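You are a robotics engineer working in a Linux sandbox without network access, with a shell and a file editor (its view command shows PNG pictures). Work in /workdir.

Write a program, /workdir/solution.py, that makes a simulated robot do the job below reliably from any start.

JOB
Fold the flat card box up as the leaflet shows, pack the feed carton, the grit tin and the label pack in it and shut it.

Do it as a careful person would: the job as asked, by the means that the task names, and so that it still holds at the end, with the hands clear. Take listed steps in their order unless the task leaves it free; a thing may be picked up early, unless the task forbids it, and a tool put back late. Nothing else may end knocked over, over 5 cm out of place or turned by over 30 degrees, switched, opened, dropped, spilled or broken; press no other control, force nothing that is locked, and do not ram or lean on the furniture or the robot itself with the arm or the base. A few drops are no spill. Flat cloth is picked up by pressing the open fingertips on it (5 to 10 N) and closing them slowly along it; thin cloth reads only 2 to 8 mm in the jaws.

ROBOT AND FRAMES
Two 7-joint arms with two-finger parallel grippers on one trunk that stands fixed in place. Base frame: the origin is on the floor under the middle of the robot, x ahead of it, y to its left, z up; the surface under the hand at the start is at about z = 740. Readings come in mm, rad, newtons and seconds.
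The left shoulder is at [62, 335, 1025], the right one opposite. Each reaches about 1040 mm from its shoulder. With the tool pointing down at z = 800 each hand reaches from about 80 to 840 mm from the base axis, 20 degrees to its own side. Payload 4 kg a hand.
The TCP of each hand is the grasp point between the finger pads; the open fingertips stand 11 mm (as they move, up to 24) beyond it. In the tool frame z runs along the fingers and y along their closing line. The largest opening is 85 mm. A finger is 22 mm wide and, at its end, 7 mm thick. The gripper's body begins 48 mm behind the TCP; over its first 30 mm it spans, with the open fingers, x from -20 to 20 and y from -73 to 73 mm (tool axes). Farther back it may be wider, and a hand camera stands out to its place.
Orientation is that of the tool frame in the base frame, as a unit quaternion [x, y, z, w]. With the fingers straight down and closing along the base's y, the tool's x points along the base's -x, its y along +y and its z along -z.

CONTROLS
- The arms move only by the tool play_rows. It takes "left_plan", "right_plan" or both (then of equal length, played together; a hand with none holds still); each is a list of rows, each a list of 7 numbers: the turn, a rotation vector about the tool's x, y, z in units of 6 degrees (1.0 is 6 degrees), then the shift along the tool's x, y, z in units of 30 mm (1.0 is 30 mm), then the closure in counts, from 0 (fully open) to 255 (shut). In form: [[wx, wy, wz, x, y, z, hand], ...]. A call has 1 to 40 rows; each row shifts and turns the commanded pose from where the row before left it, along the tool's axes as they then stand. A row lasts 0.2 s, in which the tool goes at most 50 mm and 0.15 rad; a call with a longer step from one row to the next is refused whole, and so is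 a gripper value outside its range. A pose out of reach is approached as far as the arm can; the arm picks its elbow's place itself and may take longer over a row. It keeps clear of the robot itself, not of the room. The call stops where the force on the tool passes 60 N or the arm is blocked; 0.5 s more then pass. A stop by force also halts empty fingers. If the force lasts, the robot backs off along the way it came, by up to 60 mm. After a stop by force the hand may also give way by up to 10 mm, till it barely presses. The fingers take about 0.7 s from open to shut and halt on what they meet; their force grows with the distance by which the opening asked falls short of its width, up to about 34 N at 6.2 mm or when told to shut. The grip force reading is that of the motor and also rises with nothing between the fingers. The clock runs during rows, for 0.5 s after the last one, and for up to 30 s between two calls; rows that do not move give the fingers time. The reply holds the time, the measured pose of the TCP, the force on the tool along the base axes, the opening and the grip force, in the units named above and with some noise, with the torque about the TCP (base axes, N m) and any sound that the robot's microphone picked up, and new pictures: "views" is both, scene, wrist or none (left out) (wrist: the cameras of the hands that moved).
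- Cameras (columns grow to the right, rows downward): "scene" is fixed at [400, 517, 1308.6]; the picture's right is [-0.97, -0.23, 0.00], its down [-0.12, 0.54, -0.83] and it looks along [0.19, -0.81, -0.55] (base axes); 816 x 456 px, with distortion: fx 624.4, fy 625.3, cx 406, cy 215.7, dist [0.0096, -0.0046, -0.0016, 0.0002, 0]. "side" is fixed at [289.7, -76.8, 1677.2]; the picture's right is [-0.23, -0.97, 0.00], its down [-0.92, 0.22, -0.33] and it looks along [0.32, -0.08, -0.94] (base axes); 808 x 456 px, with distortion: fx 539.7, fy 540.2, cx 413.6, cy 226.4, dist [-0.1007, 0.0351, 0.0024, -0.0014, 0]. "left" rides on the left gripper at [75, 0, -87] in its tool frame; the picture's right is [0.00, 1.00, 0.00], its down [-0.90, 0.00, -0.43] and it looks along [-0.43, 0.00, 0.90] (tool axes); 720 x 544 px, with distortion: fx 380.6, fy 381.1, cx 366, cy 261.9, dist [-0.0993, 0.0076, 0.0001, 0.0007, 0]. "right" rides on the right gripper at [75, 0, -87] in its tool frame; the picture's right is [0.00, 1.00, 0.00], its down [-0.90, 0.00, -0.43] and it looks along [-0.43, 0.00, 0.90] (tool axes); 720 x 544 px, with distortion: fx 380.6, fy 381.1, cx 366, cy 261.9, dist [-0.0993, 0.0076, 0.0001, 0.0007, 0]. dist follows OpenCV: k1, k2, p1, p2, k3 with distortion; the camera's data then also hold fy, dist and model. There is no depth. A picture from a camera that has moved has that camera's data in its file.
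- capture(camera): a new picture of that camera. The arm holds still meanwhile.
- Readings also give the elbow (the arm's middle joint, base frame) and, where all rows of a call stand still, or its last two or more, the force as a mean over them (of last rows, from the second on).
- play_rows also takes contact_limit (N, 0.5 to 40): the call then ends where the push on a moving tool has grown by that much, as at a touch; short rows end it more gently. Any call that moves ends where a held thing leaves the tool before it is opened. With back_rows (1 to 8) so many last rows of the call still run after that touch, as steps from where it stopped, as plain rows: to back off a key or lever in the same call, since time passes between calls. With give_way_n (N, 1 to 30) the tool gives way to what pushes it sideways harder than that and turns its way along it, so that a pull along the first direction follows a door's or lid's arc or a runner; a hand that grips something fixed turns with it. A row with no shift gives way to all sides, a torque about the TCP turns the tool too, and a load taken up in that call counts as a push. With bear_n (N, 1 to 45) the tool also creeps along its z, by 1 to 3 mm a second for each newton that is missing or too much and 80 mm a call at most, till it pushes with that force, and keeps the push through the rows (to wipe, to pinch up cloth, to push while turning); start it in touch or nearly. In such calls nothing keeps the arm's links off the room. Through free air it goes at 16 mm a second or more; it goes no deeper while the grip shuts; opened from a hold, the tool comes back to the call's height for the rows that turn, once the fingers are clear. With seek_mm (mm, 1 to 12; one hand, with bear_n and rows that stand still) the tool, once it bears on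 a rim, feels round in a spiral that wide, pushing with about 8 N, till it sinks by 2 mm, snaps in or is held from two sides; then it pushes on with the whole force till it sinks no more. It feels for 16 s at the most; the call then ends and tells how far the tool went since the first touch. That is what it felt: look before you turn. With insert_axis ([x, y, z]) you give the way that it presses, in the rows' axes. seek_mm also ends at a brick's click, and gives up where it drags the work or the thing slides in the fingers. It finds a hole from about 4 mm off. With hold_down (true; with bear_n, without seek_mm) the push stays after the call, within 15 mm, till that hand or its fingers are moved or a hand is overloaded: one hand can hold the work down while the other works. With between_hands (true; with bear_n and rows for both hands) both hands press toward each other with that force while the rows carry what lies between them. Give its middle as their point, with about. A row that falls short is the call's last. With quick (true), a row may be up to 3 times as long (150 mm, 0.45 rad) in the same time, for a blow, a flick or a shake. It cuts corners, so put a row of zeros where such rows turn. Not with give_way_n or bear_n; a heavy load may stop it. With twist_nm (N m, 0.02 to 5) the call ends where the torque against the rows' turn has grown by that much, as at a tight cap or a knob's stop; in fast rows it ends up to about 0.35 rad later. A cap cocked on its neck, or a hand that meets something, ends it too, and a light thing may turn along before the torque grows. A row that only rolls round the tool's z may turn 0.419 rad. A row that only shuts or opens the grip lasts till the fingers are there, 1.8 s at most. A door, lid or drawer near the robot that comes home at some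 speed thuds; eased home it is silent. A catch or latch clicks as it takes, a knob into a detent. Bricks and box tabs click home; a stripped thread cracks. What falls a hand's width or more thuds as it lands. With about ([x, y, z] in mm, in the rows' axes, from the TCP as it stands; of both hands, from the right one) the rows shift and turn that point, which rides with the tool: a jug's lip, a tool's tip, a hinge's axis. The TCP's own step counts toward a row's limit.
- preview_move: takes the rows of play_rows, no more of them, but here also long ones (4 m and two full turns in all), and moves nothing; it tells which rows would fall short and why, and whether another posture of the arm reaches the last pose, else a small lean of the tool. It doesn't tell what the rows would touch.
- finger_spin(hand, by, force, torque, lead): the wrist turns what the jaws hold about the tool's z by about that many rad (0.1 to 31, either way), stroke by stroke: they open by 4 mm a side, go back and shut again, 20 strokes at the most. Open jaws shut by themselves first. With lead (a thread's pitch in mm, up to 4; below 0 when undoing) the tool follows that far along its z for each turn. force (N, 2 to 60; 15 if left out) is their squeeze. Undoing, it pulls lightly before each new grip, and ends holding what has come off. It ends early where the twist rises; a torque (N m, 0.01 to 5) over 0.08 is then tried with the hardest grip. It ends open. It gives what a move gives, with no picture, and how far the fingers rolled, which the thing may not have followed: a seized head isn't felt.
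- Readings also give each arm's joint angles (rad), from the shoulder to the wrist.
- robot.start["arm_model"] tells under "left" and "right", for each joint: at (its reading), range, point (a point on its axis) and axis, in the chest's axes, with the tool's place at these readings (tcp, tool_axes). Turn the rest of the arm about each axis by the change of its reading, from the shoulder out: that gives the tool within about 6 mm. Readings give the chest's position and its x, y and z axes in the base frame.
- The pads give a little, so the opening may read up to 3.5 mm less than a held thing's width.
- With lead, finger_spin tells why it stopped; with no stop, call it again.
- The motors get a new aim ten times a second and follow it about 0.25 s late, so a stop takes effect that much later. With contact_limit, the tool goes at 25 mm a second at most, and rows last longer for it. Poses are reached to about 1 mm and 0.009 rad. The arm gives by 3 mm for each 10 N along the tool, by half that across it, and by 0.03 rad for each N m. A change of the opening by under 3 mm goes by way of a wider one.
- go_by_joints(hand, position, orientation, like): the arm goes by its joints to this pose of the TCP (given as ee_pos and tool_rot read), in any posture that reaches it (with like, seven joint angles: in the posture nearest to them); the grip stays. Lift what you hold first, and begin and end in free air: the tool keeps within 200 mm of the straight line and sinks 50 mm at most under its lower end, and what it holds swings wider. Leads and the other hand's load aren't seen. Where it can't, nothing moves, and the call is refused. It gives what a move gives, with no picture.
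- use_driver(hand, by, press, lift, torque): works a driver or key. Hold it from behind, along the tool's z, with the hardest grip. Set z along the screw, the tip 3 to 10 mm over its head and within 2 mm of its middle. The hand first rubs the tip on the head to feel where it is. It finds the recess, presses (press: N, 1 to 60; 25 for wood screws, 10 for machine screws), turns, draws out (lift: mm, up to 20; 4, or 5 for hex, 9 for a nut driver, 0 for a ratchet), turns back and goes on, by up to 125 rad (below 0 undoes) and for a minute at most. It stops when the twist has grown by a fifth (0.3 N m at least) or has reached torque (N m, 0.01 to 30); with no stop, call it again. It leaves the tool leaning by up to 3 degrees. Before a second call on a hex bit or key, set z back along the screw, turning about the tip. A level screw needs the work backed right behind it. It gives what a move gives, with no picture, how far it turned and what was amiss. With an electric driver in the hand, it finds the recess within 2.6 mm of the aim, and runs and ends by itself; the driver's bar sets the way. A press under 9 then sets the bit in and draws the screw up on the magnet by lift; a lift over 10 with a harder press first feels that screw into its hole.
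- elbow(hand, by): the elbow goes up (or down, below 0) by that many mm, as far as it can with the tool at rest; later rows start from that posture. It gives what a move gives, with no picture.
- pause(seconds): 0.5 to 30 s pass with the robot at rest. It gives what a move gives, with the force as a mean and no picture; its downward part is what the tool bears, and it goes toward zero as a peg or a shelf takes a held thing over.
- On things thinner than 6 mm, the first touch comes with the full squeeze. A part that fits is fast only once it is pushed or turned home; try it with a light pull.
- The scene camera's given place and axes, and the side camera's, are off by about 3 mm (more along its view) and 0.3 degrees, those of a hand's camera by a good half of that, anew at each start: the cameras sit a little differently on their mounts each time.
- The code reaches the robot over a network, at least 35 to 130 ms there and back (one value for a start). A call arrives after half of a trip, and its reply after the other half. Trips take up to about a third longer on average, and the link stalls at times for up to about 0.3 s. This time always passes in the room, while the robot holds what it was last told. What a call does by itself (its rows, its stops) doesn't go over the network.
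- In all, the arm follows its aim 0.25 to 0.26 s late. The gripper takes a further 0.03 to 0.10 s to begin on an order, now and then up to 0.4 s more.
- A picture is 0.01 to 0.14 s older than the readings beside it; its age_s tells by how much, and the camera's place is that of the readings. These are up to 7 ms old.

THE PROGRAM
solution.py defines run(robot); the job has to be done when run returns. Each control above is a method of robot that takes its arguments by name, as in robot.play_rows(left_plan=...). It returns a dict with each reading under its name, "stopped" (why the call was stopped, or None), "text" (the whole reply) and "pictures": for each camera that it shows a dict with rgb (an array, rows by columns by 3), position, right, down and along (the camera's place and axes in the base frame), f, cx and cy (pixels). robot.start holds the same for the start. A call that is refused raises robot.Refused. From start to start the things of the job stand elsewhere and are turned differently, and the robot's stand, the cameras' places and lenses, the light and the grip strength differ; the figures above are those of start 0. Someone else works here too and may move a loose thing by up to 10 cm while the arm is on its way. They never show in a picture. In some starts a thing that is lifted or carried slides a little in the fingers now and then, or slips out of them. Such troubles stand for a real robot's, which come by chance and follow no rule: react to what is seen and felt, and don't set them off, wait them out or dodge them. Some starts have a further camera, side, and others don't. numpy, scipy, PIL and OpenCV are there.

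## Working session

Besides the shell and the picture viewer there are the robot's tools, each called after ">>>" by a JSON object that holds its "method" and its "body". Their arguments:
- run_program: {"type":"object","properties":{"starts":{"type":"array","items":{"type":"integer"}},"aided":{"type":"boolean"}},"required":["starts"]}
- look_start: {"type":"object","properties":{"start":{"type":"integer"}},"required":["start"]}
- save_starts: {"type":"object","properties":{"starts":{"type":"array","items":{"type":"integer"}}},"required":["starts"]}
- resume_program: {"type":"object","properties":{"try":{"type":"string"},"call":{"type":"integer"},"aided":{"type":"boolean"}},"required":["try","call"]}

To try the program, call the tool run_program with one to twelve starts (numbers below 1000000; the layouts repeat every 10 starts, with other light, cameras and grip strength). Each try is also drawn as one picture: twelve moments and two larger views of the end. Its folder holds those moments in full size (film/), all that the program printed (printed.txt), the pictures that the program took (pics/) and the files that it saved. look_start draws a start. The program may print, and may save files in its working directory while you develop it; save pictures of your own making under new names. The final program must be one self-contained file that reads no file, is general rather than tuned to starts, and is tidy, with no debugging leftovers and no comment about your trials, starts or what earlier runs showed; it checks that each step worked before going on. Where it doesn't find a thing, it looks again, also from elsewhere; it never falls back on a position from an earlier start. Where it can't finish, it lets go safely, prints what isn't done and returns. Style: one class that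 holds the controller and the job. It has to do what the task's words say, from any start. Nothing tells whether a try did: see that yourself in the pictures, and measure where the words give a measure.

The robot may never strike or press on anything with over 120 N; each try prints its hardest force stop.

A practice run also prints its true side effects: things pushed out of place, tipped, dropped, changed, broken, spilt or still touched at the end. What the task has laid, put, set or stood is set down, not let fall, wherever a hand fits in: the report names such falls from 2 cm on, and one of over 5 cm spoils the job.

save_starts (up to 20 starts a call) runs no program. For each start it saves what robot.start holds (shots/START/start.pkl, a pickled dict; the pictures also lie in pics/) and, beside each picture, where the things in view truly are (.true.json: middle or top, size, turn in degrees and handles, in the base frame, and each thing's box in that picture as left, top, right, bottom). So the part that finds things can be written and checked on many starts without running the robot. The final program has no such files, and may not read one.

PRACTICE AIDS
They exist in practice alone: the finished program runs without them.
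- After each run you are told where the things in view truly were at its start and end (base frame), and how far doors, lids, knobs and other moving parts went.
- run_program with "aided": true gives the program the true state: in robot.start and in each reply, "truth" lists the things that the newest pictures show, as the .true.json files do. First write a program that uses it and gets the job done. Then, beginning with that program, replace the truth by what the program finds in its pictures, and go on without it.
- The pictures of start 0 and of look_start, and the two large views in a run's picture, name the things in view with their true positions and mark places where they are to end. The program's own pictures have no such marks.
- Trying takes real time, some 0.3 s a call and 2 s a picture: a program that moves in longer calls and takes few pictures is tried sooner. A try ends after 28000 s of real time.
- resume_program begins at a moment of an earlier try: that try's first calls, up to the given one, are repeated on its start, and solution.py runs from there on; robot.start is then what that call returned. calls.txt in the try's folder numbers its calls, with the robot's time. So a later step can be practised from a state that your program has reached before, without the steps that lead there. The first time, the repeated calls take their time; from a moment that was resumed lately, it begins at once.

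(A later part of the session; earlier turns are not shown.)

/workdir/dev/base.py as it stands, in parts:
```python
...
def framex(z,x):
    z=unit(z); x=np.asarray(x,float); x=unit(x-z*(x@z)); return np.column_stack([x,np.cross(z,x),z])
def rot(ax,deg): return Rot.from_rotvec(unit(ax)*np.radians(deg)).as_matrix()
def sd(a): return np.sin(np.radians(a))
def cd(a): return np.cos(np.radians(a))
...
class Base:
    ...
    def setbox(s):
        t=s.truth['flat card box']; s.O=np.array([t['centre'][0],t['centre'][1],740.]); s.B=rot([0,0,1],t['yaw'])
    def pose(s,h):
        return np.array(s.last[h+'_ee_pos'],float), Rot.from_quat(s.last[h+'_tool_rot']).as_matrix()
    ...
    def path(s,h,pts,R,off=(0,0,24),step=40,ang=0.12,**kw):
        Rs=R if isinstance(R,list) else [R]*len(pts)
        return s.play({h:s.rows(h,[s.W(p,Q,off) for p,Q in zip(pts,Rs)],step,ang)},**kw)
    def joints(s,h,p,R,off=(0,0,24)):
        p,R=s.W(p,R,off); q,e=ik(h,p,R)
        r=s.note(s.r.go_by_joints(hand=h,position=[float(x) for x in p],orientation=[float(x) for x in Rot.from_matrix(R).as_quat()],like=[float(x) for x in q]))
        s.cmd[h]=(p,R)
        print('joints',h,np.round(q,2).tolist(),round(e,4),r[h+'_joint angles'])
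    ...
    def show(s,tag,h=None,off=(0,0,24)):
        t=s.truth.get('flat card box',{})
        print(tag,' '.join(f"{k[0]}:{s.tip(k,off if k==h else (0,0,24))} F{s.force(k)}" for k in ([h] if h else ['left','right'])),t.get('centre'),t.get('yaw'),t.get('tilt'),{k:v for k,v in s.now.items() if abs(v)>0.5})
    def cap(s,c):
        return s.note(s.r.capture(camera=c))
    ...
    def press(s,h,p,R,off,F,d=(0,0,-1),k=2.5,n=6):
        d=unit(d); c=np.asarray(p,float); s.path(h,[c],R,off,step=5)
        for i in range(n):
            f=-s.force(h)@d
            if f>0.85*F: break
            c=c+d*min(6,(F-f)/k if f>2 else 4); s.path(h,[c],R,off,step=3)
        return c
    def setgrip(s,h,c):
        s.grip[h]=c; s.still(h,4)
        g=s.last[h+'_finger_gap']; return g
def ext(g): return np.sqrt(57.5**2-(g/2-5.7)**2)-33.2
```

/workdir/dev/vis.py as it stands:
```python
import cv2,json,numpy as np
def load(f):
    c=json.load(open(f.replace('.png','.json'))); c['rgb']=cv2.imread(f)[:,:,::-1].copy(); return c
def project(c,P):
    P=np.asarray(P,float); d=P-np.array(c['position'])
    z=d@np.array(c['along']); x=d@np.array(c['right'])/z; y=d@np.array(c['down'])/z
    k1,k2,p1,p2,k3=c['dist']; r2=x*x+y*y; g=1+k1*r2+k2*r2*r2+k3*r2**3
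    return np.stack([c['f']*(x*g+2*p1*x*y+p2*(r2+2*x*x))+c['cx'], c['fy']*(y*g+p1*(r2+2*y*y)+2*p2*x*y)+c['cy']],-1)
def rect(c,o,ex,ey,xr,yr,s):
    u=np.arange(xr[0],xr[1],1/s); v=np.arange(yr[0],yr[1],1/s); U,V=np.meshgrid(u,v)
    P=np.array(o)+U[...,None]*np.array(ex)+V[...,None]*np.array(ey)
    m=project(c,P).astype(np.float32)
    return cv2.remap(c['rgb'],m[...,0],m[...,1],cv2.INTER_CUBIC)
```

>>> {"method": "run_program", "body": {"starts": [4], "aided": true}}

```text
start 4: the program crashed; ended at 4 s after 3 calls; force stops 0; side effects: none; picture: runs/013_start4/film.png
truly, at the start (base frame, mm): flat card box middle [608.0, -64.0, 741.0], turned 13.0 degrees; feed carton middle [746.0, 172.0, 749.0], turned 88.0 degrees; flat card box inside top [608.0, -62.0, 743.0], turned 13.0 degrees; grit tin middle [782.0, -36.0, 749.0], turned -80.0 degrees; label pack middle [676.0, -314.0, 749.0], turned -167.0 degrees; flat card box lid flap middle [547.0, 203.0, 741.0], turned to 0.0 degrees (shut 90.0, open 0.0); flat card box left front ear middle [527.0, -182.0, 741.0], turned to -0.0 degrees (shut 90.0, open 0.0); flat card box lid middle [566.0, 119.0, 741.0], turned to -0.0 degrees (shut 90.0, open 0.0); flat card box left lid wing middle [473.0, 100.0, 741.0], turned to 0.0 degrees (shut 90.0, open 0.0); flat card box right lid wing middle [659.0, 143.0, 741.0], turned to 0.0 degrees (shut 90.0, open 0.0); flat card box inner wall middle [642.0, -211.0, 741.0], turned to 0.0 degrees (shut 90.0, open 0.0); flat card box left side middle [505.0, -87.0, 741.0], turned to -0.0 degrees (shut 90.0, open 0.0); flat card box back wall middle [587.0, 30.0, 741.0], turned to -0.0 degrees (shut 90.0, open 0.0); flat card box wall top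 middle [636.0, -185.0, 741.0], turned to -0.0 degrees (shut 90.0, open 0.0); flat card box front wall middle [630.0, -157.0, 741.0], turned to -0.0 degrees (shut 90.0, open 0.0); flat card box left back ear middle [484.0, 6.0, 741.0], turned to 0.0 degrees (shut 90.0, open 0.0)
truly, at the end (base frame, mm): flat card box middle [608.0, -64.0, 741.0], turned 13.0 degrees; feed carton middle [746.0, 172.0, 749.0], turned 88.0 degrees; flat card box inside top [608.0, -62.0, 743.0], turned 13.0 degrees; grit tin middle [782.0, -36.0, 749.0], turned -80.0 degrees; label pack middle [676.0, -314.0, 749.0], turned -167.0 degrees; flat card box lid flap middle [547.0, 203.0, 741.0], turned to 0.0 degrees (shut 90.0, open 0.0); flat card box left front ear middle [527.0, -182.0, 741.0], turned to -0.0 degrees (shut 90.0, open 0.0); flat card box lid middle [566.0, 119.0, 741.0], turned to -0.0 degrees (shut 90.0, open 0.0); flat card box left lid wing middle [473.0, 100.0, 741.0], turned to 0.0 degrees (shut 90.0, open 0.0); flat card box right lid wing middle [659.0, 143.0, 741.0], turned to 0.0 degrees (shut 90.0, open 0.0); flat card box inner wall middle [642.0, -211.0, 741.0], turned to 0.0 degrees (shut 90.0, open 0.0); flat card box left side middle [505.0, -87.0, 741.0], turned to -0.0 degrees (shut 90.0, open 0.0); flat card box back wall middle [587.0, 30.0, 741.0], turned to -0.0 degrees (shut 90.0, open 0.0); flat card box wall top middle [636.0, -185.0, 741.0], turned to -0.0 degrees (shut 90.0, open 0.0); flat card box front wall middle [630.0, -157.0, 741.0], turned to -0.0 degrees (shut 90.0, open 0.0); flat card box left back ear middle [484.0, 6.0, 741.0], turned to 0.0 degrees (shut 90.0, open 0.0)
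truly, parts that move: flat card box lid flap turns from 90 (shut) to 0 (open) degrees: 0 at the start, 0 to 0 on the way, 0 at the end; flat card box left front ear turns from 90 (shut) to 0 (open) degrees: -0 at the start, -0 to -0 on the way, -0 at the end; flat card box lid turns from 90 (shut) to 0 (open) degrees: -0 at the start, -0 to -0 on the way, -0 at the end; flat card box left lid wing turns from 90 (shut) to 0 (open) degrees: 0 at the start, 0 to 0 on the way, 0 at the end; flat card box right lid wing turns from 90 (shut) to 0 (open) degrees: 0 at the start, 0 to 0 on the way, 0 at the end; flat card box inner wall turns from 90 (shut) to 0 (open) degrees: 0 at the start, 0 to 0 on the way, 0 at the end; flat card box left side turns from 90 (shut) to 0 (open) degrees: -0 at the start, -0 to -0 on the way, -0 at the end; flat card box back wall turns from 90 (shut) to 0 (open) degrees: -0 at the start, -0 to -0 on the way, -0 at the end
Traceback (most recent call last):
  File "solution.py", line 132, in run
    b.joints('left',[520,90,1050],framex([0,-cd(20),sd(20)],[0,0,1]),z)
    ~~~~~~~~^^^^^^^^^^^^^^^^^^^^^^^^^^^^^^^^^^^^^^^^^^^^^^^^^^^^^^^^^^^
  File "solution.py", line 93, in joints
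    r=s.note(s.r.go_by_joints(hand=h,position=[float(x) for x in p],orientation=[float(x) for x in Rot.from_matrix(R).as_quat()],like=[float(x) for x in q]))
             ~~~~~~~~~~~~~~~~^^^^^^^^^^^^^^^^^^^^^^^^^^^^^^^^^^^^^^^^^^^^^^^^^^^^^^^^^^^^^^^^^^^^^^^^^^^^^^^^^^^^^^^^^^^^^^^^^^^^^^^^^^^^^^^^^^^^^^^^^^^^^^^
Refused: it found no way there; nothing moved
```

```bash
cd /workdir; sed -i "s/b.joints('left',\[520,90,1050\],framex(\[0,-cd(20),sd(20)\],\[0,0,1\]),z)/b.joints('left',[520,30,1100],framex([0,-sd(62),-cd(62)],[0,0,-1]),z)/" dev/e12.py; cat dev/base.py dev/e12.py > solution.py
```

```text
(no output)
```

>>> {"method": "run_program", "body": {"starts": [4], "aided": true}}

```text
start 4: the program ran to its end; ended at 90 s after 40 calls; force stops 0; side effects: none; picture: runs/014_start4/film.png
truly, at the start (base frame, mm): flat card box middle [608.0, -64.0, 741.0], turned 13.0 degrees; feed carton middle [746.0, 172.0, 749.0], turned 88.0 degrees; flat card box inside top [608.0, -62.0, 743.0], turned 13.0 degrees; grit tin middle [782.0, -36.0, 749.0], turned -80.0 degrees; label pack middle [676.0, -314.0, 749.0], turned -167.0 degrees; flat card box lid flap middle [547.0, 203.0, 741.0], turned to 0.0 degrees (shut 90.0, open 0.0); flat card box left front ear middle [527.0, -182.0, 741.0], turned to -0.0 degrees (shut 90.0, open 0.0); flat card box lid middle [566.0, 119.0, 741.0], turned to -0.0 degrees (shut 90.0, open 0.0); flat card box left lid wing middle [473.0, 100.0, 741.0], turned to 0.0 degrees (shut 90.0, open 0.0); flat card box right lid wing middle [659.0, 143.0, 741.0], turned to 0.0 degrees (shut 90.0, open 0.0); flat card box inner wall middle [642.0, -211.0, 741.0], turned to 0.0 degrees (shut 90.0, open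 0.0); flat card box left side middle [505.0, -87.0, 741.0], turned to -0.0 degrees (shut 90.0, open 0.0); flat card box back wall middle [587.0, 30.0, 741.0], turned to -0.0 degrees (shut 90.0, open 0.0); flat card box wall top middle [636.0, -185.0, 741.0], turned to -0.0 degrees (shut 90.0, open 0.0); flat card box front wall middle [630.0, -157.0, 741.0], turned to -0.0 degrees (shut 90.0, open 0.0); flat card box left back ear middle [484.0, 6.0, 741.0], turned to 0.0 degrees (shut 90.0, open 0.0)
truly, at the end (base frame, mm): flat card box middle [629.0, -142.0, 741.0], turned 13.0 degrees; feed carton middle [746.0, 172.0, 749.0], turned 88.0 degrees; flat card box inside top [629.0, -140.0, 743.0], turned 13.0 degrees; grit tin middle [782.0, -36.0, 749.0], turned -80.0 degrees; label pack middle [679.0, -326.0, 749.0], turned -167.0 degrees; flat card box back wall middle [608.0, -48.0, 742.0], turned to 0.0 degrees (shut 90.0, open 0.0); flat card box front wall middle [650.0, -236.0, 742.0], turned to 0.2 degrees (shut 90.0, open 0.0); flat card box left side middle [525.0, -165.0, 742.0], turned to 0.2 degrees (shut 90.0, open 0.0); flat card box right side middle [732.0, -118.0, 742.0], turned to 0.3 degrees (shut 90.0, open 0.0); flat card box wall top middle [656.0, -263.0, 742.0], turned to 0.0 degrees (shut 90.0, open 0.0); flat card box left back ear middle [504.0, -72.0, 742.0], turned to 0.2 degrees (shut 90.0, open 0.0); flat card box left front ear middle [547.0, -260.0, 742.0], turned to 0.0 degrees (shut 90.0, open 0.0); flat card box right back ear middle [711.0, -25.0, 742.0], turned to 0.3 degrees (shut 90.0, open 0.0); flat card box right front ear middle [754.0, -213.0, 742.0], turned to -0.0 degrees (shut 90.0, open 0.0); flat card box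 inner wall middle [662.0, -290.0, 742.0], turned to 0.0 degrees (shut 90.0, open 0.0); flat card box lid middle [588.0, 41.0, 742.0], turned to -0.0 degrees (shut 90.0, open 0.0)
truly, parts that move: flat card box lid flap turns from 90 (shut) to 0 (open) degrees: 0 at the start, 0 to 0 on the way, 0 at the end; flat card box left front ear turns from 90 (shut) to 0 (open) degrees: -0 at the start, -0 to -0 on the way, 0 at the end; flat card box lid turns from 90 (shut) to 0 (open) degrees: -0 at the start, -0 to -0 on the way, -0 at the end; flat card box left lid wing turns from 90 (shut) to 0 (open) degrees: 0 at the start, 0 to 0 on the way, 0 at the end; flat card box right lid wing turns from 90 (shut) to 0 (open) degrees: 0 at the start, 0 to 0 on the way, 0 at the end; flat card box inner wall turns from 90 (shut) to 0 (open) degrees: 0 at the start, 0 to 0 on the way, 0 at the end; flat card box left side turns from 90 (shut) to 0 (open) degrees: -0 at the start, -0 to 0.2 on the way, 0.2 at the end; flat card box back wall turns from 90 (shut) to 0 (open) degrees: -0 at the start, -0 to -0 on the way, 0 at the end
.478, -0.438, 1.433, 0.206, 1.276, -0.452]
joints left [-0.5, 0.59, -0.65, 1.65, -0.53, 1.02, 1.8] 0.0 [-0.508, 0.593, -0.66, 1.648, -0.513, 1.021, 1.791]
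joints right [0.15, 0.54, -0.43, 1.37, -0.01, 1.15, -2.08] 0.0 [0.171, 0.532, -0.391, 1.37, -0.038, 1.143, -2.053]
0 l:[519.9 133.5 983.4] F[0.1 0.6 0.3] r:[521.2   5.9 977.1] F[-0.8  0.1  0.8] [608.0, -64.0, 741.0] 13.0 0 {}
10 l:[519.9 133.1 983.4] F[-0.1  0.7 -0.4] r:[520.6  15.9 977.4] F[0.1 0.2 0.6] [608.0, -64.0, 741.0] 13.0 0 {}
20 l:[519.9 133.2 983.4] F[-0.5  0.4 -0.1] r:[520.4  25.  976.9] F[ 0.8 -0.5 -0.3] [608.0, -64.0, 741.0] 13.0 0 {}
30 l:[519.9 133.2 983.4] F[-0.3  0.8  0.3] r:[520.4  35.2 976.4] F[0.6 0.1 0.2] [608.0, -64.0, 741.0] 13.0 0 {}
40 l:[519.9 133.1 983.4] F[ 0.7 -1.2 -0.1] r:[520.2  45.6 976.2] F[0.1 0.1 0.3] [608.0, -64.0, 741.0] 13.0 0 {}
50 l:[519.9 133.1 983.4] F[-0.3  0.5 -0.1] r:[519.4  56.1 977.3] F[ 0.3 -0.1 -0.8] [608.0, -64.0, 741.0] 13.0 0 {}
60 l:[519.9 133.1 983.4] F[ 0.  -0.2  0. ] r:[520.2  66.5 976.2] F[ 0.6 -0.2 -0.4] [608.0, -64.0, 741.0] 13.0 0 {}
70 l:[519.8 133.  983.4] F[-0.4 -0.2 -0.6] r:[520.1  76.9 977.7] F[ 0.2  0.5 -0.4] [608.0, -64.0, 741.0] 13.0 0 {}
80 l:[519.8 133.1 983.4] F[-0.4  0.2  0.3] r:[520.4  86.6 977.1] F[-0.3  0.6 -0.2] [608.0, -64.0, 741.0] 13.0 0 {}
90 l:[519.9 133.1 983.4] F[0.  0.4 0.3] r:[519.6  96.4 976.8] F[0.5 0.  0.2] [608.0, -64.0, 741.0] 13.0 0 {}
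100 l:[519.8 133.1 983.4] F[ 1.  -0.1 -0.1] r:[519.9 107.  977. ] F[0.1 0.2 0.6] [608.0, -64.0, 741.0] 13.0 0 {}
110 l:[519.9 133.1 983.4] F[0.5 0.2 0. ] r:[519.3 116.1 977.5] F[0.5 0.4 0.5] [608.0, -64.0, 741.0] 13.0 0 {}
120 l:[520.4 137.6 982.4] F[-0.5  6.4 -1.3] r:[521.  122.4 976.8] F[-0.2 -5.9  1.5] [608.0, -64.0, 741.0] 13.0 0 {}
130 l:[522.8 142.7 981.7] F[ 0.1 14.6 -1.7] r:[523.  127.4 976.2] F[ -0.3 -14.1   1. ] [608.0, -64.0, 741.0] 13.0 0 {}
140 l:[524.8 147.6 981.2] F[ 2.  21.5 -1.4] r:[524.9 132.2 975.4] F[ -1.4 -22.4   2.3] [608.0, -64.0, 741.0] 13.0 0 {}
joints right [0.31, 0.96, -0.47, 1.06, 0.41, 1.21, -0.52] 0.0 [0.314, 0.956, -0.464, 1.061, 0.4, 1.208, -0.522]
press r:[ 0.6 40.1  2.7] F[-2.3 -0.4  8.9] [609.0, -63.0, 741.0] 13.0 0 {}
drag r:[  1.3 -77.    2.1] F[-0.5  3.1  8.9] [628.0, -141.0, 741.0] 13.0 0 {}
turn r:[  1.4 -79.1   1.7] F[0.2 0.4 6.7] [629.0, -142.0, 741.0] 13.0 0 {}
   ! stopped in row 3 (right hand): the held thing left the tool; the commanded pose is now the measured one
up r:[  1.1 -80.   17.9] F[0.9 0.2 2.8] [629.0, -142.0, 741.0] 13.0 0 {}
```

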